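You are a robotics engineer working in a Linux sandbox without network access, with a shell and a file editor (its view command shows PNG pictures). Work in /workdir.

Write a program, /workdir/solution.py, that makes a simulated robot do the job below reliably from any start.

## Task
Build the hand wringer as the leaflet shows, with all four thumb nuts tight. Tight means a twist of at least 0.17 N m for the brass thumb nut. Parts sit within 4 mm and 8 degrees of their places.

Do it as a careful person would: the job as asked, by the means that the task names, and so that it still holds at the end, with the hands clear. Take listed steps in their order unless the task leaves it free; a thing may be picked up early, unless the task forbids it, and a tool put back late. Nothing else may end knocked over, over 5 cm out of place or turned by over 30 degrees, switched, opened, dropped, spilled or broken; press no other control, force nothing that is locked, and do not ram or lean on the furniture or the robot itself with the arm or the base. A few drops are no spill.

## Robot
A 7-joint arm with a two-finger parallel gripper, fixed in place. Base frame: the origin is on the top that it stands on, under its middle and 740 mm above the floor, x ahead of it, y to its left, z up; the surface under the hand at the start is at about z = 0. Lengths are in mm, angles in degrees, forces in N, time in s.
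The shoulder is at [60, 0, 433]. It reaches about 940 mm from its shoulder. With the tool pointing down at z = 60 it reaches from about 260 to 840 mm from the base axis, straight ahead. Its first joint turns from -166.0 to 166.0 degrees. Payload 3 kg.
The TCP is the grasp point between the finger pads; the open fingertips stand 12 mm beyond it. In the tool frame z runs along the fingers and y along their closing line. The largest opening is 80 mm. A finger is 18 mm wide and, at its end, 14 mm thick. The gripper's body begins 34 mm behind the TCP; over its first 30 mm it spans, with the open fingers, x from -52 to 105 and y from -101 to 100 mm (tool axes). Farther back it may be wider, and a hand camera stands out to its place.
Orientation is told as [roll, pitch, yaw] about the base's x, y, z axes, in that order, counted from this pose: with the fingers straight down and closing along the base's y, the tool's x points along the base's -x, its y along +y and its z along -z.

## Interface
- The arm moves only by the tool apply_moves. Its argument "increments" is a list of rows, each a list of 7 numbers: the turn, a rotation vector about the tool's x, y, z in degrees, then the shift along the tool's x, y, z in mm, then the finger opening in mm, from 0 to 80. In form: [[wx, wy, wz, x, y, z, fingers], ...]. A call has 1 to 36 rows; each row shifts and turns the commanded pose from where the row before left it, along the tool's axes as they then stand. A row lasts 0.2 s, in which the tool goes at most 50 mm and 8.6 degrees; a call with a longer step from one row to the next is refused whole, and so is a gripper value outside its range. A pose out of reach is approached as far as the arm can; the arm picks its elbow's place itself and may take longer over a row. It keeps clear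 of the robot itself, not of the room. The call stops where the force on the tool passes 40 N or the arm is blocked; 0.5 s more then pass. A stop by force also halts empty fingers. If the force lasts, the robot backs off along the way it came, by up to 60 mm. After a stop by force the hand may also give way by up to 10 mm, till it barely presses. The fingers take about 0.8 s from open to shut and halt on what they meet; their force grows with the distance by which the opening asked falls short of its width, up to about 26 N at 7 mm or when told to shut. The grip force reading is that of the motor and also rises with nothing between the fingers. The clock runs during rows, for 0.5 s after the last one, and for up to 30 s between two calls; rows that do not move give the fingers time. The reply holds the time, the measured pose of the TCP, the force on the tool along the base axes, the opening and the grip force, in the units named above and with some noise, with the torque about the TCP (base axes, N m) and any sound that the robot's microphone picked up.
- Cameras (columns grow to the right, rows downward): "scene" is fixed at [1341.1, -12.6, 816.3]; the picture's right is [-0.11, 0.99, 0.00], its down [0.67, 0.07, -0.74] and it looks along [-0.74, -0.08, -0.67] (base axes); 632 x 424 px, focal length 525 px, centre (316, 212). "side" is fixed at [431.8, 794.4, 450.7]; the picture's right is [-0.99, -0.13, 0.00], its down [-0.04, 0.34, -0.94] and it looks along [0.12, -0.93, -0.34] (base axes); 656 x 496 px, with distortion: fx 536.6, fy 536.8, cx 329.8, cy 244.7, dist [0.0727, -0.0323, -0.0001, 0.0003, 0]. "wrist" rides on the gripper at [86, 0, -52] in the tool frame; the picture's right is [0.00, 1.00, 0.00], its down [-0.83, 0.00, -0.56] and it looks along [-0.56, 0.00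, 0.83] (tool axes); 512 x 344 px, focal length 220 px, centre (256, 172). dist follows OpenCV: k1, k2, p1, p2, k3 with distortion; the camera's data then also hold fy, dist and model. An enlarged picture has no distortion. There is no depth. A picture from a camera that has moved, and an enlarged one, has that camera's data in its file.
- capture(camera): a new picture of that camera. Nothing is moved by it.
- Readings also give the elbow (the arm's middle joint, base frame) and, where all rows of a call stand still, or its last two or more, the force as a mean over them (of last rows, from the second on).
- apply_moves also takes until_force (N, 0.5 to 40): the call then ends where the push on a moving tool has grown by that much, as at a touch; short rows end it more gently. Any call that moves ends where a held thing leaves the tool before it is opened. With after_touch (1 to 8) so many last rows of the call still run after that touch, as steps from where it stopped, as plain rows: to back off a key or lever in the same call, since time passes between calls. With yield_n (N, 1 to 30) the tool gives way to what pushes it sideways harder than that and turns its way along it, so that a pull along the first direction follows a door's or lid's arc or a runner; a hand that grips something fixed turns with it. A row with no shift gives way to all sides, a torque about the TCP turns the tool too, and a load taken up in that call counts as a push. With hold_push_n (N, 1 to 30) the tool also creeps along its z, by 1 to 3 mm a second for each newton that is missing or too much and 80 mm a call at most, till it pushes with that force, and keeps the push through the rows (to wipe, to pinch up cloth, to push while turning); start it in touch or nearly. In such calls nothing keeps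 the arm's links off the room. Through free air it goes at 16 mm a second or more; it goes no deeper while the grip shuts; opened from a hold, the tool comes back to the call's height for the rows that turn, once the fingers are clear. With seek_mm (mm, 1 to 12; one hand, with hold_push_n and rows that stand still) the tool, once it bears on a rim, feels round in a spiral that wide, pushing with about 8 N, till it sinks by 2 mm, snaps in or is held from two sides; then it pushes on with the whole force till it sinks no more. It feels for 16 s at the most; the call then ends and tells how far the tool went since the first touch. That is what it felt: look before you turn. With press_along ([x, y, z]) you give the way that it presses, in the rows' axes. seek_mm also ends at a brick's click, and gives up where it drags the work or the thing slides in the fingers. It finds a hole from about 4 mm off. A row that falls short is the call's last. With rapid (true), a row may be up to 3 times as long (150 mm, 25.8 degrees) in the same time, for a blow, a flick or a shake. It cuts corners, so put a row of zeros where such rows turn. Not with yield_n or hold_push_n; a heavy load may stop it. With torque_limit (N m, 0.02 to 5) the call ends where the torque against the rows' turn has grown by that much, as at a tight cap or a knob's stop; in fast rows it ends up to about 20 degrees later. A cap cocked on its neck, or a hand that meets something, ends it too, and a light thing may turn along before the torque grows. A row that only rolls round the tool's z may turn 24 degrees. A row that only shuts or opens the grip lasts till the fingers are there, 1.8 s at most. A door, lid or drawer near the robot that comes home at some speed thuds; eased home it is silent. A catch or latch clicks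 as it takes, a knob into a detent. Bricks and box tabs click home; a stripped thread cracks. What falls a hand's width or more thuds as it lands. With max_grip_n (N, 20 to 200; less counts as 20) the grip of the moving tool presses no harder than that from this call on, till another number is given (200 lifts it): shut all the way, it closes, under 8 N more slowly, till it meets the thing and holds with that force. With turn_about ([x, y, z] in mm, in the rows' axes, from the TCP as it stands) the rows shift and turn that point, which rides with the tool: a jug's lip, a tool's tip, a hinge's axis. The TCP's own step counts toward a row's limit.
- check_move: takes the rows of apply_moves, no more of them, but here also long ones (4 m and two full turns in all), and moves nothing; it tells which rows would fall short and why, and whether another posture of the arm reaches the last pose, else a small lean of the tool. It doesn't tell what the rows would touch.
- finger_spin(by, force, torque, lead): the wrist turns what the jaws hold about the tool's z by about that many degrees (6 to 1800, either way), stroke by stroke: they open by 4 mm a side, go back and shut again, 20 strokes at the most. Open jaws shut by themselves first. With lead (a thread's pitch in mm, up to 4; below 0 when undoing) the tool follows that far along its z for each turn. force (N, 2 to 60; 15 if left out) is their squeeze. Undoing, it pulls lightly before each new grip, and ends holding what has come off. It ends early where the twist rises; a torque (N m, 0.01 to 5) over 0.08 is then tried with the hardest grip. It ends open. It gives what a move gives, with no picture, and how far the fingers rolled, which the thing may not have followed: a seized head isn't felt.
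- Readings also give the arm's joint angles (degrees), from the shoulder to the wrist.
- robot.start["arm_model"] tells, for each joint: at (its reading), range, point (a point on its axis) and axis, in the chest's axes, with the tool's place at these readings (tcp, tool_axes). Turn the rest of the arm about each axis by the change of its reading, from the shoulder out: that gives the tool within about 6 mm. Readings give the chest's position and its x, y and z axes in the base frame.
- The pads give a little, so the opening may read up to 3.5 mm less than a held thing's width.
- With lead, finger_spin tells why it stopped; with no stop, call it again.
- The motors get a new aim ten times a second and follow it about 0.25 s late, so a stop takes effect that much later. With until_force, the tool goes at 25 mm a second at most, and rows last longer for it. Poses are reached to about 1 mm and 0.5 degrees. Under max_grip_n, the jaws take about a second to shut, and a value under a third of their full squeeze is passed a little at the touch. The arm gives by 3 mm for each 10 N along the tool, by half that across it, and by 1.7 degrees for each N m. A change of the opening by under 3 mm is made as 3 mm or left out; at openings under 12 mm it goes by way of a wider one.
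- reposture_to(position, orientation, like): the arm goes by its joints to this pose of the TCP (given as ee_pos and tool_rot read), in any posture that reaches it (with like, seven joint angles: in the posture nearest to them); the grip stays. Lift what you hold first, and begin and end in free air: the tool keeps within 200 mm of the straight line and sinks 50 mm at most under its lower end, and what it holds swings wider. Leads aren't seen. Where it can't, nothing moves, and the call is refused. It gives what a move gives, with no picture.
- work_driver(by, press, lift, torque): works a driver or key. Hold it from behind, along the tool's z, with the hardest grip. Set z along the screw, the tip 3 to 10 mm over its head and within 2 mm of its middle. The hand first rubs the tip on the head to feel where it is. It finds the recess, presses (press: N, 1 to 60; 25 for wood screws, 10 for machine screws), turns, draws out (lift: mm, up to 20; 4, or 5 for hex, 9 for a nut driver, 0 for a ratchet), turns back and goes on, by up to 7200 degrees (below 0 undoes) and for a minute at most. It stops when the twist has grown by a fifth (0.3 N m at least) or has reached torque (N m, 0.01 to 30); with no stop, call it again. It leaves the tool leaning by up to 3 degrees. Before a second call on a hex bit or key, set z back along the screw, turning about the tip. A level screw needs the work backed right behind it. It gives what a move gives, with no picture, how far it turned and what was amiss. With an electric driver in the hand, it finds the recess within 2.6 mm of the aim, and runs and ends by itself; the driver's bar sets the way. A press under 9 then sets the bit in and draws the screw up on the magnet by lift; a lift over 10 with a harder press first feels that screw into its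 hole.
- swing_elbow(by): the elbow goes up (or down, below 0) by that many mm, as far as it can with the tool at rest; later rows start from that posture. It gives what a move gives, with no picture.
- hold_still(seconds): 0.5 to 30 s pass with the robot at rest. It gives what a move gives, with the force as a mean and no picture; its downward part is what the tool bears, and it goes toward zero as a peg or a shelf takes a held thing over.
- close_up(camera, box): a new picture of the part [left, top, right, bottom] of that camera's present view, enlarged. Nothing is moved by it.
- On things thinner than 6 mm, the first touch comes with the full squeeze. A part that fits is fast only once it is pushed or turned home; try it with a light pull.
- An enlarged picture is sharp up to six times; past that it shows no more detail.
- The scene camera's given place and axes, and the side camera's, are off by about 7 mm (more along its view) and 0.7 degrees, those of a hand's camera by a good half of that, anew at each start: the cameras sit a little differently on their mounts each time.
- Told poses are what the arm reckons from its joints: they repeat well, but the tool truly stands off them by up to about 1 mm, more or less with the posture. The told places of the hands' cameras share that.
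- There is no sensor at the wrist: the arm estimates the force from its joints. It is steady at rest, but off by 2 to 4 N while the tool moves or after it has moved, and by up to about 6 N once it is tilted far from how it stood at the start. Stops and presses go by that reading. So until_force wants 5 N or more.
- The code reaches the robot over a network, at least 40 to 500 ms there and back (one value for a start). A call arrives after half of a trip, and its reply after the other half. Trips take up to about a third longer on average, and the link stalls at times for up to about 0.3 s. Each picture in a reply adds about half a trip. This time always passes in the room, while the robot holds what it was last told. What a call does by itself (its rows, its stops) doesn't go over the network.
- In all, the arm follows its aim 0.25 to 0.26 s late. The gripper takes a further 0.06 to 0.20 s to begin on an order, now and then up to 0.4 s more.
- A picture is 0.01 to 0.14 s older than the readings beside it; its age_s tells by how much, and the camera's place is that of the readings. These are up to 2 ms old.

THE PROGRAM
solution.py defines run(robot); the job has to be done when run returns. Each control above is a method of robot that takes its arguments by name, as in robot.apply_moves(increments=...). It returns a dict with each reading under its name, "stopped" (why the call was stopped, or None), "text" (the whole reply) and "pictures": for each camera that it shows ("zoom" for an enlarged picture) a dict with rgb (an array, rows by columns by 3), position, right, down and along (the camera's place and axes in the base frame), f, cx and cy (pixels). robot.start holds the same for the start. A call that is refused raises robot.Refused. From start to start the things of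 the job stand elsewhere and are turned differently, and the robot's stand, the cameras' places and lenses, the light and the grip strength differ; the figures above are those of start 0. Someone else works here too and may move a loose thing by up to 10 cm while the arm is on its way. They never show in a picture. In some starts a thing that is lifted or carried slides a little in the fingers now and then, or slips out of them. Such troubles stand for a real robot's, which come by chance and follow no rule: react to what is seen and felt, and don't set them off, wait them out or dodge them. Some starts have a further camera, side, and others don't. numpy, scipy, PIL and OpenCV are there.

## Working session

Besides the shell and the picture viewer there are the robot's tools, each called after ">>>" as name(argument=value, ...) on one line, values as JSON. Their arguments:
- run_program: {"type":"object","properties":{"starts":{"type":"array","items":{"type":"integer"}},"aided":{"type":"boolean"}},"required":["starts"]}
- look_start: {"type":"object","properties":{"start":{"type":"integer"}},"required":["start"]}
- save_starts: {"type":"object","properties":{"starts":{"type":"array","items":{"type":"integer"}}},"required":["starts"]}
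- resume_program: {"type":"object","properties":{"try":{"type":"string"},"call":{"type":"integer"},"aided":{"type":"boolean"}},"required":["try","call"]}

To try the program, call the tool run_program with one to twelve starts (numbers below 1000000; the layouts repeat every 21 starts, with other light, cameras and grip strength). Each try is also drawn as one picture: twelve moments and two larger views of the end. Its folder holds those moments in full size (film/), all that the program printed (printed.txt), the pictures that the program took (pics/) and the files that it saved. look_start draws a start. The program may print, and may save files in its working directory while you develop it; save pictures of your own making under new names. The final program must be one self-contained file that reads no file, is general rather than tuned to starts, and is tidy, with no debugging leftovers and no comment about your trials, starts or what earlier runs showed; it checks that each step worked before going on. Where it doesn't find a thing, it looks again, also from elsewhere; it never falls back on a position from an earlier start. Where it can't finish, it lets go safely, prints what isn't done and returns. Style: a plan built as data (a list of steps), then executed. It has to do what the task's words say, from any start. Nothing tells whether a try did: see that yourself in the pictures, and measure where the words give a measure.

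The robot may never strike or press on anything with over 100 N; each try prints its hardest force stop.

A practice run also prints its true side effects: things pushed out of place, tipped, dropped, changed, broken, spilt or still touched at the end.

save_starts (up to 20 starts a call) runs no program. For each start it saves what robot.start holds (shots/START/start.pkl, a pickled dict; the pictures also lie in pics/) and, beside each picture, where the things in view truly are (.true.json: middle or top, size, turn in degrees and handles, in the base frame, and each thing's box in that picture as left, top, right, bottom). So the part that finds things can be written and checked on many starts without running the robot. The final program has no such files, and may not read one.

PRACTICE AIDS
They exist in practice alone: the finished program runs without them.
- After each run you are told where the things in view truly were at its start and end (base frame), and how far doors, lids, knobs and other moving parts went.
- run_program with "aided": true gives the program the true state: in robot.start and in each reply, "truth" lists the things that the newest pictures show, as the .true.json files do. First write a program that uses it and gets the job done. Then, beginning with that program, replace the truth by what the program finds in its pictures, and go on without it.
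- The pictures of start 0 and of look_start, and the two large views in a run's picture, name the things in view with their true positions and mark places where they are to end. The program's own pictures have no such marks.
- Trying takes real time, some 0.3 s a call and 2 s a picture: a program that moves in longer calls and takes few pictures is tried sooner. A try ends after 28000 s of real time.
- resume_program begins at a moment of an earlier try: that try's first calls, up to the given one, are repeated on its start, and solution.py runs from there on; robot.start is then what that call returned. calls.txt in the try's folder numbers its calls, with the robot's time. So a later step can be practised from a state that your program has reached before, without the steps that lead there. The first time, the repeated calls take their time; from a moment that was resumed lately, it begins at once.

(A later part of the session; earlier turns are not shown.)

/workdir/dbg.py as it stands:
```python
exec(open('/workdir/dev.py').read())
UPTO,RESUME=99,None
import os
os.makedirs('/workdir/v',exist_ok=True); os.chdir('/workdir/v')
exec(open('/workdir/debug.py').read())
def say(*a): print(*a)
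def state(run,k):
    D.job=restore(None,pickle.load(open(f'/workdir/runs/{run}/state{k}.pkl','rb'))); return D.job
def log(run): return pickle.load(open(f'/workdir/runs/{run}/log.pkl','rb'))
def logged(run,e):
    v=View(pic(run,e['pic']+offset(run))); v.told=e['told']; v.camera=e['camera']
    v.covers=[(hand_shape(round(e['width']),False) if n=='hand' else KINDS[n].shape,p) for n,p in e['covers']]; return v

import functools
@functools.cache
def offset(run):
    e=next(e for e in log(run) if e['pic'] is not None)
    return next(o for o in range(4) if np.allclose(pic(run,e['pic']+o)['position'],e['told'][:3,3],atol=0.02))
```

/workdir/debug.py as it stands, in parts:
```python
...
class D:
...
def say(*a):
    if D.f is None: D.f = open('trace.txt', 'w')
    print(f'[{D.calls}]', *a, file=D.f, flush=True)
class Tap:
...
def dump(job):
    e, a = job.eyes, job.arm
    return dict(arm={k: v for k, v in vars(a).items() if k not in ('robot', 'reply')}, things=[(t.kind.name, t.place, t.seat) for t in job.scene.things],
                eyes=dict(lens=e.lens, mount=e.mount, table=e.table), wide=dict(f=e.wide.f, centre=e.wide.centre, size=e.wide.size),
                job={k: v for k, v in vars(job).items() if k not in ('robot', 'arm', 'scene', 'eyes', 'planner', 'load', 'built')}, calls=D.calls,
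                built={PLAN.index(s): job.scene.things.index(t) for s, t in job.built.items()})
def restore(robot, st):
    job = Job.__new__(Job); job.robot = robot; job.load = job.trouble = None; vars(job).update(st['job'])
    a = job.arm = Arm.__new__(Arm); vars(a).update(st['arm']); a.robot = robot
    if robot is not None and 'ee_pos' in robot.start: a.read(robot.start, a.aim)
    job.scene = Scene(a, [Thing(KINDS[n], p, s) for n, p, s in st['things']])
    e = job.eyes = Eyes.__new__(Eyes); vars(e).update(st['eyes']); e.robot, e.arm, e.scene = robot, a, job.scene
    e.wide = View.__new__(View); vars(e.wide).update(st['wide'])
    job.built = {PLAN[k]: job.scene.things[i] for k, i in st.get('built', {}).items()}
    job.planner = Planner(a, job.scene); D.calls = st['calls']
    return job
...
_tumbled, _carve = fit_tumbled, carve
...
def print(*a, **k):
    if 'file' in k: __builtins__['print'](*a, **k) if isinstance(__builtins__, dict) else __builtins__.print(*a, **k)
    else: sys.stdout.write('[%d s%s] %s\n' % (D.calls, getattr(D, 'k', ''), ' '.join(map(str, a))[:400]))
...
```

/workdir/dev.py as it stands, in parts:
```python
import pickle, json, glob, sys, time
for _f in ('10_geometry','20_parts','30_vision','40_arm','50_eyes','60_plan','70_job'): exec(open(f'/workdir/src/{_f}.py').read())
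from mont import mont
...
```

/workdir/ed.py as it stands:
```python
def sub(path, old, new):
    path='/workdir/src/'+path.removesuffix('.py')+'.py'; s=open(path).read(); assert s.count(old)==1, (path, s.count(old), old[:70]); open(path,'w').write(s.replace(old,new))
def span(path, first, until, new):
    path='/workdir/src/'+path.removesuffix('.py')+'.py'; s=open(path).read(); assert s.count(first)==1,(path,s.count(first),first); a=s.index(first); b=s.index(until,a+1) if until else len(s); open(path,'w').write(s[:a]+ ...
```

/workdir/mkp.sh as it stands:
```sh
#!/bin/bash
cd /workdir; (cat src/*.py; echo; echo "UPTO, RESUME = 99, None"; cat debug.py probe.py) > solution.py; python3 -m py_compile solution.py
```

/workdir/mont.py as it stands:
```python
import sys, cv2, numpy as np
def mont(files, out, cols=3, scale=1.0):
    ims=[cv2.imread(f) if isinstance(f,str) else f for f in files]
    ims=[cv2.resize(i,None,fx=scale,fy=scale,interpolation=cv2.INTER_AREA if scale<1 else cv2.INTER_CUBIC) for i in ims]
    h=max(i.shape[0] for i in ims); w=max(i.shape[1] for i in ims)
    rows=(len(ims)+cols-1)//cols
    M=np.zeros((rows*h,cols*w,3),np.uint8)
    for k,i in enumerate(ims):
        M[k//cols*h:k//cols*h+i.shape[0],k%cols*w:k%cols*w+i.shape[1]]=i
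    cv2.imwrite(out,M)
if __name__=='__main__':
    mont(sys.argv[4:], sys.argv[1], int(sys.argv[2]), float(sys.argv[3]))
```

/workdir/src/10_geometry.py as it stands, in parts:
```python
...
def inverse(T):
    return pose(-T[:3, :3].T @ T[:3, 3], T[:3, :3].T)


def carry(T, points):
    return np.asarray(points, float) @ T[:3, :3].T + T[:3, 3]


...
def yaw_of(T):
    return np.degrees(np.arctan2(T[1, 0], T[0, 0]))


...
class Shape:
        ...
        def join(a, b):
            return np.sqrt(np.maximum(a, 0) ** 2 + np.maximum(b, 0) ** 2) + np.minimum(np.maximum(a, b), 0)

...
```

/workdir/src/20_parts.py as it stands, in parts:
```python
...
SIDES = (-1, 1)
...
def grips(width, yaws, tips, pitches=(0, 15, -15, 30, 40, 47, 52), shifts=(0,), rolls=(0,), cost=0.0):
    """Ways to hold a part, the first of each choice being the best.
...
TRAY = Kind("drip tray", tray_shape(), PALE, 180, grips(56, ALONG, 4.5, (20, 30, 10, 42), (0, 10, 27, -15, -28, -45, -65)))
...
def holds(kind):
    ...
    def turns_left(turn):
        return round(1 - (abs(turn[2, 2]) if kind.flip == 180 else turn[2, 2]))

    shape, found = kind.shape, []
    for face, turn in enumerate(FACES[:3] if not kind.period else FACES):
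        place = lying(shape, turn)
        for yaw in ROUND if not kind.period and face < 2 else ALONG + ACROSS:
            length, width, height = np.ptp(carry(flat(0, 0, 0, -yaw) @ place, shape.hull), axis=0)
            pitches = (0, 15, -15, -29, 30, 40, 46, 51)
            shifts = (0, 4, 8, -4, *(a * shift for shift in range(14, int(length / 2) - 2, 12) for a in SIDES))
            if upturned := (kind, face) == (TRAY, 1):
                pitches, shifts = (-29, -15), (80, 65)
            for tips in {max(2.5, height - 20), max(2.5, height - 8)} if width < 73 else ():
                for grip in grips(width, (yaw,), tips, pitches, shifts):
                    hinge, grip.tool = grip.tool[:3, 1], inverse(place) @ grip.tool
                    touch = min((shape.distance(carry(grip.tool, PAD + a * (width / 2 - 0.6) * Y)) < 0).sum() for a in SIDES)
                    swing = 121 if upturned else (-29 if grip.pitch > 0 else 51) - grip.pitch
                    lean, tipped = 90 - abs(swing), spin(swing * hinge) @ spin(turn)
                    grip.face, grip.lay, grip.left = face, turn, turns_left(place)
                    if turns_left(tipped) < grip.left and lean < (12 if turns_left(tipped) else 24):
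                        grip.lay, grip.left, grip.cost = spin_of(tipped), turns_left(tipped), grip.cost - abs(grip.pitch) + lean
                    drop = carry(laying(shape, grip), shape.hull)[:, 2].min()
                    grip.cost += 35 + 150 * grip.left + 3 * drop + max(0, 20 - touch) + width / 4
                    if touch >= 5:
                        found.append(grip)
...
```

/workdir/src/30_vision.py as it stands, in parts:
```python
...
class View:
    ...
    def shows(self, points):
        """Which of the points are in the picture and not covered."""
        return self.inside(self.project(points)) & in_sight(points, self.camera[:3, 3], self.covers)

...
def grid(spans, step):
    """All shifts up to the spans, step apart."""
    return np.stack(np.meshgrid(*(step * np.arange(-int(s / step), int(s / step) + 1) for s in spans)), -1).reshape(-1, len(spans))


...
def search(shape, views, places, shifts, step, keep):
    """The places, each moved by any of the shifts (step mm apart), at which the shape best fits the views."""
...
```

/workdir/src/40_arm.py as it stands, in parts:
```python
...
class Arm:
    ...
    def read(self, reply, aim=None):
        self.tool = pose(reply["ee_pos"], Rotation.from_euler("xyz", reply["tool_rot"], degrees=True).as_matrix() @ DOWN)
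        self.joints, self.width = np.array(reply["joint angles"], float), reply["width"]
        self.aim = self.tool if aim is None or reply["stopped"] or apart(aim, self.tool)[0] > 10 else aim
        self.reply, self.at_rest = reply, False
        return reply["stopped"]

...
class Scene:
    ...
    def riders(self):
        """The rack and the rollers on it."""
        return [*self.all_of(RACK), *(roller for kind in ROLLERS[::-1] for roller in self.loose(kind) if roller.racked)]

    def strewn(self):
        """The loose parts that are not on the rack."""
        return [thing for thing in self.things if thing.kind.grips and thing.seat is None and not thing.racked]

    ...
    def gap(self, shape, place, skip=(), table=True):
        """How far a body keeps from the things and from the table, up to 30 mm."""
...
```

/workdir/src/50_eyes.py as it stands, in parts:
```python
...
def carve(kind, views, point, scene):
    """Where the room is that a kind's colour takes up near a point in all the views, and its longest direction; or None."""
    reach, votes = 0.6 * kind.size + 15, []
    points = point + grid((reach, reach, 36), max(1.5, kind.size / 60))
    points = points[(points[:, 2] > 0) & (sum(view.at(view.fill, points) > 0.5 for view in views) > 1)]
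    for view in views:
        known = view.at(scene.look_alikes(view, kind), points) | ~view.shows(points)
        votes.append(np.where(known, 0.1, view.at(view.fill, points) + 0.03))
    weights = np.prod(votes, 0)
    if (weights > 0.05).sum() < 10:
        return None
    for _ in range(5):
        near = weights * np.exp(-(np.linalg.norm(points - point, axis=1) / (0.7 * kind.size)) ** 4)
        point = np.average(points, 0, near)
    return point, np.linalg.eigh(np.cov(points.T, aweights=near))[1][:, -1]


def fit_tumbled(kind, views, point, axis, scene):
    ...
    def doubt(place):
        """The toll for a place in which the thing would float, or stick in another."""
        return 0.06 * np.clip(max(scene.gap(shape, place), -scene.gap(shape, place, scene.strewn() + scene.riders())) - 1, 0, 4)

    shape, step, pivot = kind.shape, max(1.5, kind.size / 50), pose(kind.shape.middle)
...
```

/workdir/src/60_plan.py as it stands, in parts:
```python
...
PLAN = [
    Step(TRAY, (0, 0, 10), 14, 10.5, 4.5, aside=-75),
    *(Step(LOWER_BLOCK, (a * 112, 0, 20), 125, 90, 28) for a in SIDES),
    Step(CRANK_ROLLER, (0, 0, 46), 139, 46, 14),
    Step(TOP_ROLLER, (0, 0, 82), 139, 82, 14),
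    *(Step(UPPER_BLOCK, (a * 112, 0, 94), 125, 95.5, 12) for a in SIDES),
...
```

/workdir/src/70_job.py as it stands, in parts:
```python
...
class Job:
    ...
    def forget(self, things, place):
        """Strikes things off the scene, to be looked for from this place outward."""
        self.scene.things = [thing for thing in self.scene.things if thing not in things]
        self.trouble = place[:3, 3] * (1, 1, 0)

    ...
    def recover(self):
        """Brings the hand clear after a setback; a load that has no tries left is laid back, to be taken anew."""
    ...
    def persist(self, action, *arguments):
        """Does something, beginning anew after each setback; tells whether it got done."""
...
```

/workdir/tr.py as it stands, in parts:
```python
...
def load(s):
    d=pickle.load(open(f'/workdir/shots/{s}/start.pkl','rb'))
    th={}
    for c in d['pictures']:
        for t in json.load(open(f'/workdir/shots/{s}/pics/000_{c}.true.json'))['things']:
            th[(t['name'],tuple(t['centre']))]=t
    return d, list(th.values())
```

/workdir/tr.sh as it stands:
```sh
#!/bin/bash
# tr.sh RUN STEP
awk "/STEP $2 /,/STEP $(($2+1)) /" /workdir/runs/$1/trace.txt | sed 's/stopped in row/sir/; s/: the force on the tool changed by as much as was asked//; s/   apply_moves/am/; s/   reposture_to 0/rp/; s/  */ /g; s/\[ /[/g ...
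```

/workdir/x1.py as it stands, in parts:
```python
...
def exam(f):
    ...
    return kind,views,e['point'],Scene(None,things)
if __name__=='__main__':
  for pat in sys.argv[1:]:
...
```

```bash
cd /workdir; cat > /tmp/ed6.py <<'E'
import sys; sys.path.insert(0,'/workdir')
from ed import *
span('20_parts','            pitches = (0, 15, -15, -29, 30, 40, 46, 51)','                    touch = min(','''            shifts = (0, 4, 8, -4, *(a * shift for shift in range(14, int(length / 2) - 2, 12) for a in SIDES))
            for tips in {max(2.5, height - 20), max(2.5, height - 8)} if width < 73 else ():
                for grip in grips(width, (yaw,), tips, (0, 15, -15, -29, 30, 40, 46, 51), shifts):
                    end_over = (kind, face) == (TRAY, 1) and grip.pitch < 0 and grip.tool[:2, 3] @ grip.tool[:2, 0] > 50
                    hinge, grip.tool = grip.tool[:3, 1], inverse(place) @ grip.tool
''')
sub('20_parts','swing = 121 if upturned else','swing = 121 if end_over else')
E
python3 /tmp/ed6.py; grep -n "def holds" -A36 src/20_parts.py; cat v/o1.txt | tail -n +7; ps aux | grep t3.py | head -3
```

```text
250:def holds(kind):
251-    """Ways to hold a part on whichever face it lies, to lay it elsewhere; the best first.
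252-
253-    Where that brings it nearer to upright, the hand swings from one end of its pitch to the other,
254-    and the part falls the rest of a quarter turn; an upturned tray is swung end over end.
255-    """
256-    def turns_left(turn):
257-        return round(1 - (abs(turn[2, 2]) if kind.flip == 180 else turn[2, 2]))
258-
259-    shape, found = kind.shape, []
260-    for face, turn in enumerate(FACES[:3] if not kind.period else FACES):
261-        place = lying(shape, turn)
262-        for yaw in ROUND if not kind.period and face < 2 else ALONG + ACROSS:
263-            length, width, height = np.ptp(carry(flat(0, 0, 0, -yaw) @ place, shape.hull), axis=0)
264-            shifts = (0, 4, 8, -4, *(a * shift for shift in range(14, int(length / 2) - 2, 12) for a in SIDES))
265-            for tips in {max(2.5, height - 20), max(2.5, height - 8)} if width < 73 else ():
266-                for grip in grips(width, (yaw,), tips, (0, 15, -15, -29, 30, 40, 46, 51), shifts):
267-                    end_over = (kind, face) == (TRAY, 1) and grip.pitch < 0 and grip.tool[:2, 3] @ grip.tool[:2, 0] > 50
268-                    hinge, grip.tool = grip.tool[:3, 1], inverse(place) @ grip.tool
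269-                    touch = min((shape.distance(carry(grip.tool, PAD + a * (width / 2 - 0.6) * Y)) < 0).sum() for a in SIDES)
270-                    swing = 121 if end_over else (-29 if grip.pitch > 0 else 51) - grip.pitch
271-                    lean, tipped = 90 - abs(swing), spin(swing * hinge) @ spin(turn)
272-                    grip.face, grip.lay, grip.left = face, turn, turns_left(place)
273-                    if turns_left(tipped) < grip.left and lean < (12 if turns_left(tipped) else 24):
274-                        grip.lay, grip.left, grip.cost = spin_of(tipped), turns_left(tipped), grip.cost - abs(grip.pitch) + lean
275-                    drop = carry(laying(shape, grip), shape.hull)[:, 2].min()
276-                    grip.cost += 35 + 150 * grip.left + 3 * drop + max(0, 20 - touch) + width / 4
277-                    if touch >= 5:
278-                        found.append(grip)
279-    return sorted(found, key=lambda grip: grip.cost)
280-
281-
282-@dataclass(eq=False)
283-class Thing:
284-    """A thing at its place; seat is its place on the frame, once it is built in."""
285-    kind: Kind
286-    place: np.ndarray
6 <yoke f0 p30 l0 [222   5]>[210 105]> <drip tray f0 p42 l0 [338  32]>[ -89 -197]> [haul 70] [haul -40] <upper block f0 p30 l0 [ 239 -183]>[ 180 -180]> <rubber buffer f0 p52 l0 [ 334 -113]>[ 180 -180]> 23s
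agent    10963  0.0  0.0   4320  2672 ?        S    10:06   0:00 grep t3.py
```

```bash
cd /workdir; python3 - <<'E'
from ed import *
sub('20_parts','swing = 121 if end_over else (-29 if grip.pitch > 0 else 51) - grip.pitch','swing = 121 * end_over if kind.size > 100 else (-29 if grip.pitch > 0 else 51) - grip.pitch')
E
cat > probe.py <<'E'
def run(robot):
    tap=Tap(robot); job=D.job=restore(tap,pickle.load(open('/workdir/runs/043_start6/state1.pkl','rb')))
    st0=pickle.load(open('/workdir/runs/043_start6/state0.pkl','rb'))
    job.forget([job.built.pop(PLAN[0])],job.arm.tool); job.arm.aim=job.arm.tool; job.arm.opening=0.0
    try:
        say('STEP',0,''); job.recover(); print(job.persist(job.fit,PLAN[0])); say('STEP',1,'')
    except Exception: print(traceback.format_exc()[-400:])
    pickle.dump(D.log, open('log.pkl', 'wb')); pickle.dump(dump(job), open('state1.pkl', 'wb'))
E
./mkp.sh
```

```text
(no output)
```

>>> resume_program(try="043_start6", call=104, aided=true)

```text
start 6: the program ran to its end; ended at 202 s after 1 calls; force stops 0; side effects: none; picture: runs/045_start6/film.png
truly, at the start (base frame, mm): wringer frame middle [517.0, -85.0, 75.0], turned -179.0 degrees; drip tray middle [180.0, -123.0, 7.0], turned -80.0 degrees; crank roller middle [881.0, -106.0, 40.0], turned -99.0 degrees; top roller middle [815.0, -67.0, 40.0], turned -99.0 degrees; lower block middle [386.0, 32.0, 7.0], turned -163.0 degrees; upper block middle [441.0, 137.0, 11.0], turned 178.0 degrees; rubber buffer middle [181.0, 22.0, 8.0], turned 169.0 degrees; cheek yoke middle [317.0, -29.0, 5.0], turned -61.0 degrees; feed board middle [603.0, 114.0, 5.0], turned 174.0 degrees; lower block middle [335.0, 129.0, 7.0], turned 170.0 degrees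; upper block middle [275.0, 94.0, 11.0], turned 175.0 degrees; rubber buffer middle [281.0, 24.0, 8.0], turned 174.0 degrees; cheek yoke middle [295.0, -94.0, 5.0], turned -100.0 degrees; feed board middle [640.0, 41.0, 5.0], turned -174.0 degrees; brass thumb nut middle [345.0, -267.0, 7.0], turned 168.0 degrees; brass thumb nut middle [263.0, -171.0, 7.0], turned 156.0 degrees
truly, at the end (base frame, mm): wringer frame middle [517.0, -85.0, 75.0], turned -179.0 degrees; drip tray middle [520.0, -87.0, 21.0], turned 3.0 degrees; crank roller middle [881.0, -106.0, 40.0], turned -99.0 degrees; top roller middle [815.0, -67.0, 40.0], turned -99.0 degrees; lower block middle [386.0, 32.0, 7.0], turned -163.0 degrees; upper block middle [441.0, 137.0, 11.0], turned 178.0 degrees; rubber buffer middle [181.0, 22.0, 8.0], turned 169.0 degrees; cheek yoke middle [317.0, -29.0, 5.0], turned -61.0 degrees; feed board middle [603.0, 114.0, 5.0], turned 174.0 degrees; lower block middle [335.0, 129.0, 7.0], turned 170.0 degrees; upper block middle [275.0, 94.0, 11.0], turned 175.0 degrees; rubber buffer middle [281.0, 24.0, 8.0], turned 174.0 degrees; cheek yoke middle [311.0, -194.0, 5.0], turned -44.0 degrees; feed board middle [640.0, 41.0, 5.0], turned -174.0 degrees; brass thumb nut middle [345.0, -267.0, 7.0], turned 168.0 degrees; brass thumb nut middle [263.0, -171.0, 7.0], turned 156.0 degrees
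[150 s] File "solution.py", line 1277, in viewpoints
    joints = self.arm.posture(tool) if tool[2, 3] > 125 and wrist[1] < SHELF else None
             ~~~~~~~~~~~~~~~~^^^^^^
  File "solution.py", line 871, in posture
    roll = self.mid_roll + wrap(bearing - np.degrees(np.arctan2(-goal[0, 1], goal[1, 1])) - self.mid_roll)
           ^^^^^^^^^^^^^
AttributeError: 'Arm' object has no attribute 'mid_roll'
```

```bash
cd /workdir; sed -i "s/vars(a).update(st\['arm'\]); a.robot = robot/vars(a).update(st['arm']); a.robot = robot; a.mid_roll = (a.low[6] + a.high[6]) \/ 2/" debug.py; ./mkp.sh
```

```text
(no output)
```

>>> resume_program(try="043_start6", call=104, aided=true)

```text
start 6: the program ran to its end; ended at 505 s after 118 calls; force stops 0; side effects: none; picture: runs/046_start6/film.png
truly, at the start (base frame, mm): wringer frame middle [517.0, -85.0, 75.0], turned -179.0 degrees; drip tray middle [180.0, -123.0, 7.0], turned -80.0 degrees; crank roller middle [881.0, -106.0, 40.0], turned -99.0 degrees; top roller middle [815.0, -67.0, 40.0], turned -99.0 degrees; lower block middle [386.0, 32.0, 7.0], turned -163.0 degrees; upper block middle [441.0, 137.0, 11.0], turned 178.0 degrees; rubber buffer middle [181.0, 22.0, 8.0], turned 169.0 degrees; cheek yoke middle [317.0, -29.0, 5.0], turned -61.0 degrees; feed board middle [603.0, 114.0, 5.0], turned 174.0 degrees; lower block middle [335.0, 129.0, 7.0], turned 170.0 degrees; upper block middle [275.0, 94.0, 11.0], turned 175.0 degrees; rubber buffer middle [281.0, 24.0, 8.0], turned 174.0 degrees; cheek yoke middle [295.0, -94.0, 5.0], turned -100.0 degrees; feed board middle [640.0, 41.0, 5.0], turned -174.0 degrees; brass thumb nut middle [345.0, -267.0, 7.0], turned 168.0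 degrees; brass thumb nut middle [263.0, -171.0, 7.0], turned 156.0 degrees
truly, at the end (base frame, mm): wringer frame middle [517.0, -85.0, 75.0], turned -179.0 degrees; drip tray middle [781.0, -35.0, 48.0], turned 30.0 degrees; crank roller middle [881.0, -106.0, 40.0], turned -99.0 degrees; top roller middle [815.0, -67.0, 40.0], turned -99.0 degrees; lower block middle [386.0, 32.0, 7.0], turned -163.0 degrees; upper block middle [441.0, 137.0, 11.0], turned 178.0 degrees; rubber buffer middle [181.0, 22.0, 8.0], turned 169.0 degrees; cheek yoke middle [317.0, -29.0, 5.0], turned -61.0 degrees; feed board middle [603.0, 114.0, 5.0], turned 174.0 degrees; lower block middle [335.0, 129.0, 7.0], turned 170.0 degrees; upper block middle [275.0, 94.0, 11.0], turned 175.0 degrees; rubber buffer middle [281.0, 24.0, 8.0], turned 174.0 degrees; cheek yoke middle [311.0, -194.0, 5.0], turned -44.0 degrees; feed board middle [640.0, 41.0, 5.0], turned -174.0 degrees; brass thumb nut middle [345.0, -267.0, 7.0], turned 168.0 degrees; brass thumb nut middle [263.0, -171.0, 7.0], turned 156.0 degrees
[258 s] Setback: the arm can't get at the drip tray.
[259 s] Setback: the arm can't get at the drip tray.
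[260 s] Setback: the arm can't get at the drip tray.
[261 s] Setback: the arm can't get at the drip tray.
[262 s] Setback: the arm can't get at the drip tray.
[263 s] Setback: the arm can't get at the drip tray.
[264 s] Setback: the arm can't get at the drip tray.
[265 s] Setback: the arm can't get at the drip tray.
[266 s] Setback: the arm can't get at the drip tray.
[267 s] Setback: the arm can't get at the drip tray.
[267 s] False
```

```bash
cd /workdir; ./tr.sh 046_start6 0 | sed 's/ q \[.*\]//; s/ F \[[^]]*\]//; s/ g [0-9.]*//' | cut -c1-130 | head -120 | grep -v " rp " | tail -85
```

```text
[149] STEP 0 
[150] am 6 15 t202 [517.4 -9.6 208.9] [0. 19.9 0.9] w 55.2 
[154] fit 0 feed board pic 1 score 0.06 at [631.09 47.61 -0.01] yaw -0.5 d [-9.36 7.18 -0.01] [0. -0.01 -6.76] 0.1s
[155] fit 1 lower block pic 2 score 0.05 at [376.74 43.28 0.02] yaw 6.6 d [-6.87 13.08 0.02] [-0.01 0.01 -10.47] 0.2s
[156] fit 2 thumb nut pic 3 score 0.05 at [476.12 56.25 -0. ] yaw -0.0 d [3.81 5.3 -0. ] [0. -0. 0.] 0.1s
[163] SETBACK the arm was stopped: the held thing left the tool; the commanded pose is now the measured one
[163] examine 3 drip tray 2 score 0.24 [874.4 -26.6 51. ] up [0.05 -0.95 -0.31] 3s
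[172] examine 4 drip tray 3 score 0.28 [815.9 174.5 29. ] up [0.01 0.91 -0.41] 4s
[184] examine 5 lower block 3 score 0.86 [386.8 32.3 6.9] up [-0.01 0. 1. ] 13s
[184] truth lower block [386.0, 32.0, 7.0] tilt 0
[189] am 7 t297 [411.3 7. 137.9] [0. 0.2 125.4] w 0.0 
[194] examine thumb nut nothing at [388.51 32.66 10.22]
[199] am 6 t316 [502.3 -52.4 146.6] [0. 0. 57.4] w 0.0 
[207] examine 6 thumb nut 3 score 0.40 [509.2 -19.6 10.5] up [-0. 0.92 0.4 ] 3s
[216] examine 7 thumb nut 3 score 0.88 [472.2 50.4 7.3] up [0. 0. 1.] 3s
[225] examine 8 feed board 3 score 0.80 [641.1 41.4 5.7] up [0. 0.02 1. ] 3s
[225] truth feed board [640.0, 41.0, 5.0] tilt 0
[234] examine 9 drip tray 3 score 0.27 [773.3 -41.2 33.2] up [0.19 -0.26 -0.95] 4s
[234] truth drip tray [781.0, -35.0, 48.0] tilt 28
[243] examine drip tray nothing at [647.97 107.04 17.11]
[252] examine 10 drip tray 3 score 0.44 [779.4 -38.8 38.9] up [0.24 0.04 -0.97] 4s
[252] truth drip tray [781.0, -35.0, 48.0] tilt 28
[258] SETBACK the camera can't be brought there
[258] examine 11 drip tray 2 score 0.63 [565.4 -328.8 18.7] up [-0.05 0.32 -0.95] 2s
[258] SETBACK the arm can't get at the drip tray
[259] am 5 15 t451 [568.7 -256.8 223.1] [-0.1 35. 88.7] w 0.0 
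[259] SETBACK the arm can't get at the drip tray
[260] am 6 15 t458 [568.5 -257.6 247.6] [-0.1 35. 88.8] w 0.0 
[260] SETBACK the arm can't get at the drip tray
[261] am 5 15 t465 [567.9 -257.9 272. ] [-0.1 35. 88.8] w 0.0 
[261] SETBACK the arm can't get at the drip tray
[262] am 5 15 t472 [567.9 -258. 296.9] [0. 35. 88.8] w 0.0 
[262] SETBACK the arm can't get at the drip tray
[263] am 5 15 t478 [567.8 -258.3 322.3] [-0.1 35. 88.8] w 0.0 
[263] SETBACK the arm can't get at the drip tray
[264] am 6 15 t485 [568.3 -258.4 347.7] [-0.1 35. 88.7] w 0.0 
[264] SETBACK the arm can't get at the drip tray
[265] am 6 15 t491 [568.1 -258.6 373.2] [-0.1 35. 88.8] w 0.0 
[265] SETBACK the arm can't get at the drip tray
[266] am 6 15 t498 [568.5 -259.1 398.5] [-0.1 35. 88.8] w 0.0 
[266] SETBACK the arm can't get at the drip tray
[267] am 6 15 t505 [568.8 -259.9 424. ] [-0.1 35. 88.8] w 0.0 
[267] SETBACK the arm can't get at the drip tray
[267] STEP 1 
```

View /workdir/runs/046_start6/film.png

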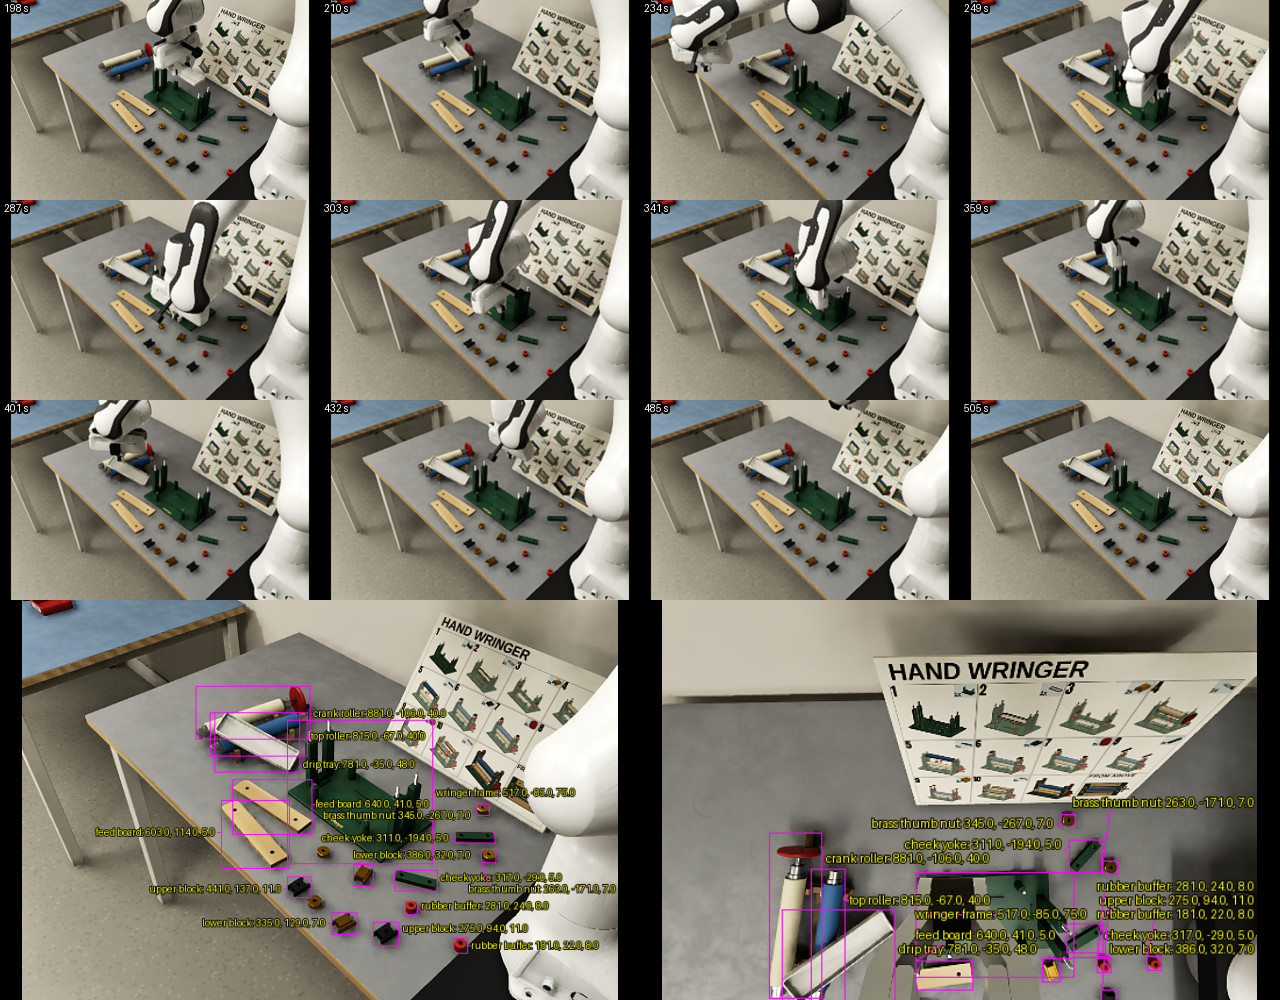

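```bash
cd /workdir; python3 - <<'E'
import glob,re
for f in sorted(glob.glob('runs/0[34]*/trace.txt')):
    L=open(f).read().split('\n')
    for i,l in enumerate(L):
        if 'slipped out' in l:
            j=i-1
            while ' t' not in L[j] or 'fit' in L[j][:12] or 'SETB' in L[j]: j-=1
            m=re.search(r'(apply_moves|reposture_to) (\d+) (\S*) *t(\d+) \[([^\]]*)\]',L[j])
            k=j
            while k>0 and not re.search(r'apply_moves \d+ 25 ',L[k]): k-=1
            m2=re.search(r't(\d+) \[([^\]]*)\]',L[k])
            ex=next((x for x in L[i:i+40] if 'examine' in x and 'score' in x),'')
            print(f[5:-10].replace('start',''),l.split('the ')[1][:9],m and (m[1][:2],int(m[4])-int(m2[1]),[round(float(v)) for v in m[5].split()]),re.sub(r' +',' ',ex[ex.find('score')+6:]))
E
```

```text
032_1 drip tray ('ap', 15, [523, 205, 180]) 
032_5 drip tray ('ap', 2, [702, -210, 139]) 
032_6 lower blo ('ap', 2, [388, 33, 106]) 
036_15 yoke has  ('ap', 0, [399, -107, 44]) 
036_15 feed boar ('ap', 3, [721, -136, 200]) 
036_20 crank rol ('ap', 0, [859, -109, 72]) 
036_8 drip tray ('ap', 3, [296, 60, 150]) 
036_8 thumb nut ('ap', 0, [376, -162, 34]) 
036_8 thumb nut ('ap', 2, [605, -118, 121]) 
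040_10 lower blo ('ap', 4, [277, 334, 132]) 0.79 middle [241.68 211.91 10.83] up [ 0. -0. 1.]
040_10 feed boar ('ap', 0, [553, 305, 45]) 0.78 middle [730.94 237.59 40.18] up [ 0. -0. 1.]
040_10 crank rol ('ap', 2, [800, 203, 117]) 
040_14 upper blo ('ap', 1, [334, 322, 79]) 0.83 middle [244.04 306.98 8.23] up [-0. 0.01 1. ]
043_12 feed boar ('re', 2, [572, -190, 118]) 0.90 [ 579. -186.2 5.8] up [0. 0. 1.] 4s
043_5 lower blo ('ap', 2, [584, 26, 128]) 0.86 [575.5 25.5 7.2] up [ 0. -0. 1.] 48s
043_6 drip tray ('ap', 9, [517, -10, 184]) 0.56 [521. -87. 22.6] up [ 0.03 -0.03 1. ] 8s
043_6 yoke has  ('ap', 0, [311, -194, 43]) 0.92 [ 307.1 -190.4 5.1] up [-0. 0. 1.] 10s
043_6 yoke has  ('ap', 0, [318, -29, 46]) 0.95 [315.1 -28.9 5. ] up [-0.02 -0. 1. ] 14s
043_8 drip tray ('ap', 64, [554, -264, 41]) 
043_9 lower blo ('ap', 2, [535, 26, 103]) 0.84 [513. 6.8 6.6] up [ 0.01 -0.01 -1. ] 46s
043_9 lower blo ('ap', 8, [432, 67, 129]) 0.81 [454.2 113. 7.2] up [0.01 0.01 1. ] 22s
```

```bash
cd /workdir; export OMP_NUM_THREADS=1 OPENBLAS_NUM_THREADS=1; cat v/o1.txt | tail -n +8; cat > e9.py <<'E'
from x1 import *
ims=[]
for f in sorted(glob.glob('/workdir/runs/046_start6/exam0[01]*')):
    kind,views,point,sc=exam(f)
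    if kind is not TRAY: continue
    room=_carve(kind,views,point,sc); print(f[-15:],point,room and (room[0],np.degrees(np.arctan2(room[1][1],room[1][0])),np.degrees(np.arcsin(room[1][2]))))
E
python3 e9.py;  python3 mont.py v/m.png 1 0.8 runs/046_start6/fits/009.jpg runs/046_start6/fits/010.jpg runs/046_start6/fits/011.jpg
```

```text
7 [haul 90] [haul -70] 19s
8 <upper block f0 p0 l0 [186   0]>[225 -45]> [haul 30] 20s
9 <upper block f0 p0 l0 [177 -48]>[180 -75]> [haul 95] [haul -65] 13s
10 <drip tray f0 p30 l0 [ 399 -212]>[ -37 -215]> 6s
11 [haul 15] 17s
12 [haul 30] 18s
13 [haul 45] [haul -15] 33s
14 [haul 30] 13s
15 <drip tray f0 p42 l0 [414  66]>[ -35 -184]> <feed board f0 p0 l0 [ -28 -122]>[ 180 -195]> <lower block f0 p30 l0 [  95 -120]>[ 120 -120]> [haul 45] [haul -15] 36s
16 [haul 60] [haul -50] 27s
17 <drip tray f0 p30 l0 [473 -58]>[   2 -222]> [haul 20] <upper block f0 p15 l0 [176 -63]>[180 -90]> 11s
18 <drip tray f0 p42 l0 [467 -48]>[ -33 -203]> [haul 25] [haul -30] <upper block f0 p15 l0 [273  20]>[270 -75]> 21s
19 <drip tray f0 p30 l0 [461   9]>[  43 -206]> [haul 30] 18s
20 <lower block f0 p30 l0 [ 216 -253]>[ 150 -240]> <upper block f0 p40 l0 [ 210 -176]>[ 165 -180]> <rubber buffer f0 p40 l0 [ 306 -166]>[ 165 -165]> 14s
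cases 0 failed 0Traceback (most recent call last):
  File "/workdir/e9.py", line 6, in <module>
    room=_carve(kind,views,point,sc); print(f[-15:],point,room and (room[0],np.degrees(np.arctan2(room[1][1],room[1][0])),np.degrees(np.arcsin(room[1][2]))))
         ^^^^^^
NameError: name '_carve' is not defined. Did you mean: 'carve'?
```

View /workdir/v/m.png

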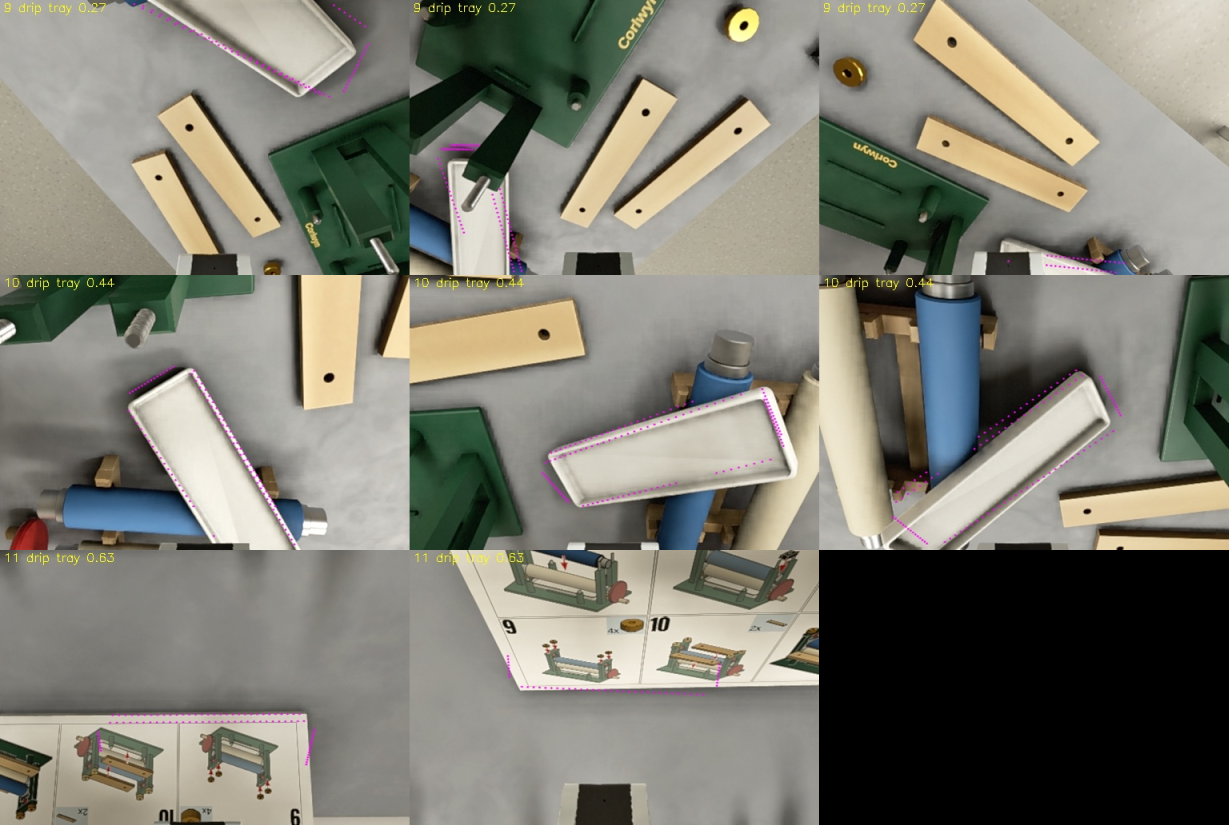

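```bash
cd /workdir; export OMP_NUM_THREADS=1 OPENBLAS_NUM_THREADS=1; cat > /tmp/ed7.py <<'E'
import sys; sys.path.insert(0,'/workdir')
from ed import *
sub('50_eyes','grid((reach, reach, 36), max(1.5','grid((reach, reach, max(36, 0.6 * reach)), max(1.5')
sub('50_eyes','''        """The toll for a place in which the thing would float, or stick in another."""
        return 0.06 * np.clip(max(scene.gap(shape, place), -scene.gap(shape, place, scene.strewn() + scene.riders())) - 1, 0, 4)
''','''        """The toll for a place in which the thing would float, stick in another or be hidden for the most part."""
        misfit = max(scene.gap(shape, place), -scene.gap(shape, place, scene.strewn() + scene.riders()))
        shown = max(view.shows(carry(place, shape.core)).mean() for view in views)
        return 0.06 * np.clip(misfit - 1, 0, 4) + max(0, 0.6 - shown)
''')
E
python3 /tmp/ed7.py; cat > e9.py <<'E'
exec(open('/workdir/x1.py').read().replace("__name__=='__main__'","False"))
for f in sorted(glob.glob('/workdir/runs/04*/exam*')):
    kind,views,point,sc=exam(f)
    if kind.size<100: continue
    room=_carve(kind,views,point,sc); r=room and _tumbled(kind,views,*room,sc)
    print(f[14:-4],kind.name[:6],point.round(),room and (room[0].round(),round(np.degrees(np.arctan2(room[1][1],room[1][0]))),round(np.degrees(np.arcsin(room[1][2])))),r and ('%.2f'%r[0],carry(r[1],kind.shape.middle).round(),r[1][2,:3],round(yaw_of(r[1]))))
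E
python3 e9.py
```

```text
[0 s] 040_start0/exam058_373 drip t [243.  59.   9.] (array([247.,  60.,  18.]), -119, -1) ('0.86', array([249.,  60.,   9.]), array([ 0.02,  0.04, -1.  ]), 61)
[0 s] 040_start0/exam060_396 top ro [ 741. -388.   10.] (array([ 739., -388.,   40.]), -113, 0) ('0.82', array([ 738., -389.,   41.]), array([-0.,  0.,  1.]), 67)
[0 s] 040_start10/exam065_440 top ro [724. 246.   8.] (array([731., 238.,  39.]), 81, -1) ('0.78', array([731., 238.,  40.]), array([-0.,  0.,  1.]), -99)
[0 s] 040_start10/exam066_449 feed b [789. 209.  63.] (array([764., 217.,  27.]), 78, -11) ('0.32', array([758., 216.,  33.]), array([ 0.11, -0.89,  0.44]), -101)
[0 s] 040_start10/exam067_458 feed b [810. 169.  61.] (array([761., 201.,  32.]), 74, -11) ('0.26', array([756., 199.,  31.]), array([ 0.11, -0.9 ,  0.41]), -103)
[0 s] 040_start10/exam068_470 crank  [833. 217.   9.] (array([805., 221.,  49.]), 81, -2) ('0.79', array([803., 222.,  40.]), array([-0.,  0.,  1.]), -99)
[0 s] 040_start10/exam069_482 feed b [818. 210.  60.] (array([765., 221.,  26.]), 82, -6) ('0.23', array([759., 236.,  19.]), array([ 0.06, -0.69,  0.72]), -98)
[0 s] 040_start10/exam070_491 feed b [558. 299.   7.] (array([543., 292.,  15.]), -174, 0) ('0.85', array([553., 293.,   6.]), array([-0.  ,  0.01,  1.  ]), 6)
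[0 s] 040_start10/exam071_503 feed b [539. 291.   8.] (array([546., 292.,  17.]), -174, 0) ('0.83', array([553., 293.,   6.]), array([-0.  ,  0.02,  1.  ]), 6)
[0 s] 040_start10/exam072_515 feed b [791. 270.  60.] (array([769., 231.,  32.]), 80, -11) ('0.22', array([775., 224.,  45.]), array([0.3 , 0.73, 0.62]), -100)
[0 s] 040_start10/exam073_530 feed b [590. 300.   7.] (array([550., 293.,  15.]), -174, -1) ('0.84', array([553., 293.,   6.]), array([-0.01,  0.  ,  1.  ]), 6)
[0 s] 040_start10/exam074_542 feed b [760. 210.  21.] (array([667., 287.,  24.]), 145, -5) ('0.15', array([663., 290.,  45.]), array([ 0.13, -0.9 ,  0.42]), -32)
[0 s] 040_start10/exam075_554 feed b [ 63. 576.   6.] (array([ 41., 669.,  39.]), 120, -29) ('-0.15', array([ 59., 653.,  58.]), array([0.45, 0.38, 0.81]), -63)
[0 s] 040_start10/exam076_566 feed b [816. 189.  59.] (array([761., 209.,  35.]), 77, -8) ('0.26', array([771., 229.,  36.]), array([0.1 , 0.23, 0.97]), -100)
[0 s] 040_start10/exam077_584 feed b [484. 290.   6.] (array([538., 291.,  18.]), -174, 0) ('0.81', array([553., 293.,   6.]), array([-0.  ,  0.02,  1.  ]), 6)
[0 s] 040_start14/exam057_289 feed b [608. 348.  11.] (array([614., 346.,  17.]), 177, 0) ('0.84', array([615., 347.,   6.]), array([0.  , 0.02, 1.  ]), -3)
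[0 s] 040_start14/exam058_298 feed b [825. 247.  61.] (array([712., 329.,  25.]), 133, -5) ('0.15', array([728., 302.,  28.]), array([ 0.06, -0.46,  0.89]), -47)
[0 s] 040_start14/exam059_310 crank  [818. 252.  91.] (array([853., 221.,  61.]), 110, 0) ('0.73', array([854., 208.,  40.]), array([0., 0., 1.]), -73)
[0 s] 040_start14/exam060_322 feed b [576. 485.   9.] (array([583., 363.,  24.]), -180, 1) ('0.42', array([616., 353.,  12.]), array([ 0.07, -0.03,  1.  ]), 2)
[0 s] 040_start14/exam061_334 feed b [844. 211.  64.] (array([815., 204.,  26.]), 106, -5) ('0.34', array([805., 213.,  24.]), array([ 0.06, -0.88,  0.48]), -69)
[0 s] 040_start14/exam062_367 feed b [646. 347.   6.] (array([615., 345.,  20.]), 177, -1) ('0.92', array([616., 347.,   6.]), array([0.  , 0.02, 1.  ]), -3)
[0 s] 040_start14/exam063_376 feed b [859. 166.  64.] (array([815., 193.,  31.]), -70, 3) ('0.36', array([810., 213.,  26.]), array([-0.04,  0.93,  0.36]), 108)
[0 s] 040_start14/exam065_407 drip t [129. 317.  10.] (array([126., 329.,  20.]), 112, 2) ('0.95', array([127., 330.,  10.]), array([-0.01, -0.04, -1.  ]), -68)
[0 s] 040_start14/exam067_430 top ro [783. 182.   9.] (array([788., 190.,  39.]), 108, 0) ('0.77', array([787., 191.,  40.]), array([-0., -0.,  1.]), -73)
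[0 s] 040_start7/exam061_283 feed b [ 711. -230.   12.] (array([ 716., -235.,   19.]), 138, 1) ('0.93', array([ 718., -236.,    6.]), array([ 0.  , -0.01,  1.  ]), -42)
[0 s] 040_start7/exam062_295 feed b [ 798. -429.   55.] (array([ 773., -311.,   23.]), -89, 5) ('0.24', array([ 772., -282.,   31.]), array([-0.07,  0.38,  0.92]), 89)
[0 s] 040_start7/exam063_307 feed b [ 758. -267.    9.] (array([ 718., -236.,   16.]), 138, 0) ('0.91', array([ 718., -236.,    5.]), array([0.  , 0.01, 1.  ]), -42)
[0 s] 040_start7/exam064_322 feed b [ 671. -183.    7.] (array([ 710., -230.,   16.]), 139, 1) ('0.86', array([ 717., -236.,    6.]), array([0., 0., 1.]), -42)
[0 s] 040_start7/exam065_331 feed b [ 752. -492.   58.] (array([ 756., -456.,   24.]), -126, 1) ('0.48', array([ 741., -475.,   21.]), array([-0.04,  0.93,  0.38]), 51)
[0 s] 040_start7/exam066_346 feed b [ 679. -202.   10.] (array([ 722., -241.,   18.]), 139, 3) ('0.93', array([ 717., -236.,    6.]), array([0.  , 0.01, 1.  ]), -42)
[0 s] 040_start7/exam067_358 feed b [ 734. -530.   62.] (array([ 751., -464.,   23.]), -130, 6) ('0.51', array([ 754., -456.,   28.]), array([-0.02,  0.91,  0.42]), 52)
[0 s] 040_start7/exam068_370 feed b [ 769. -468.   58.] (array([ 753., -460.,   25.]), -132, 9) ('0.32', array([ 753., -447.,   31.]), array([-0.11,  0.92,  0.37]), 54)
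[0 s] 040_start7/exam069_385 feed b [ 745. -512.   60.] (array([ 752., -463.,   23.]), -130, 3) ('0.50', array([ 735., -479.,   29.]), array([-0.02,  0.91,  0.42]), 52)
[0 s] 040_start7/exam070_403 feed b [ 780. -454.   57.] (array([ 743., -464.,   33.]), -130, 4) ('0.33', array([ 757., -441.,   28.]), array([-0.1 ,  0.92,  0.39]), 56)
[0 s] 040_start7/exam072_433 drip t [231.  63.   9.] (array([232.,  63.,  14.]), -148, -1) ('0.83', array([238.,  64.,   8.]), array([-0.02,  0.02, -1.  ]), 32)
[0 s] 040_start7/exam074_457 top ro [ 718. -456.    9.] (array([ 721., -449.,   38.]), -128, 1) ('0.86', array([ 719., -450.,   40.]), array([-0., -0.,  1.]), 52)
[0 s] 043_start12/exam201_712 feed b [ 575. -182.    9.] (array([ 578., -188.,   19.]), 134, 0) ('0.90', array([ 579., -186.,    6.]), array([0., 0., 1.]), -47)
[0 s] 043_start6/exam036_117 drip t [516. -87.  20.] (array([523., -84.,  32.]), -176, 0) ('0.88', array([521., -86.,  22.]), array([ 0.02,  0.08, -1.  ]), 3)
[0 s] 046_start6/exam003_163 drip t [797. -16.  46.] (array([879.,   0.,  36.]), -81, -3) ('0.25', array([876., -27.,  55.]), array([ 0.15, -0.93, -0.33]), 98)
[0 s] 046_start6/exam004_172 drip t [835. 179.   6.] (array([836., 181.,  15.]), -177, 3) ('0.28', array([808., 174.,  29.]), array([ 0.  ,  0.91, -0.41]), 0)
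[0 s] 046_start6/exam008_225 feed b [645.  44.   7.] (array([642.,  41.,  16.]), -174, 0) ('0.80', array([641.,  41.,   6.]), array([0.  , 0.02, 1.  ]), 6)
[0 s] 046_start6/exam009_234 drip t [650.  43.   9.] (array([757., -43.,  37.]), -157, 68) ('0.36', array([751., -44., 111.]), array([-0.91, -0.41,  0.01]), 33)
[0 s] 046_start6/exam010_243 drip t [648. 107.  17.] None None
[0 s] 046_start6/exam010_252 drip t [759. -40.  10.] (array([764., -46.,  38.]), -148, -20) ('0.86', array([782., -35.,  49.]), array([ 0.37,  0.3 , -0.88]), 30)
[0 s] 046_start6/exam011_258 drip t [ 563. -303.   10.] (array([ 577., -329.,   35.]), 165, -4) ('0.36', array([ 562., -325.,   45.]), array([ 0.11, -0.99,  0.04]), -10)
```

```bash
cd /workdir; export OMP_NUM_THREADS=1 OPENBLAS_NUM_THREADS=1; cat > e9.py <<'E'
exec(open('/workdir/x1.py').read().replace("__name__=='__main__'","False"))
_fits=fits
def fits(*a,**k):
    L=list(_fits(*a,**k)); print('   ',' '.join('%.2f%s'%(s,'^' if p[2,2]>0.5 else 'v' if p[2,2]<-0.5 else '>') for s,p in L[1:])); return L
for f in ('040_start0/exam058_373','040_start14/exam065_407','040_start7/exam072_433','043_start6/exam036_117','046_start6/exam010_252'):
    kind,views,point,sc=exam('/workdir/runs/'+f+'.pkl')
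    room=_carve(kind,views,point,sc); r=room and _tumbled(kind,views,*room,sc)
E
python3 e9.py
```

```text
[0 s]     0.88v 0.83^ 0.87v 0.89v 0.88v 0.84^ 0.82^ 0.76^ 0.86^ 0.85v 0.61v 0.83^ 0.86v 0.69v
[0 s]     0.94v 0.92v 0.82^ 0.67v 0.95v 0.90v 0.85^ 0.85v 0.83^ 0.74^ 0.86^ 0.95v 0.95v 0.84^
[0 s]     0.83v 0.87v 0.83^ 0.82^ 0.86v 0.79^ 0.83^ 0.84v 0.75v 0.81v 0.66v 0.67^ 0.80^ 0.70v
[0 s]     0.93v 0.58^ 0.93v 0.93v 0.93v 0.92v 0.93v 0.93v 0.93v 0.93v 0.57^ 0.59^ 0.93v 0.57^
[0 s]     0.62v 0.86v 0.88v 0.57^ 0.84^ 0.88v 0.84^ 0.66v 0.45^ 0.52v 0.84v 0.59v 0.70^ 0.71v
```

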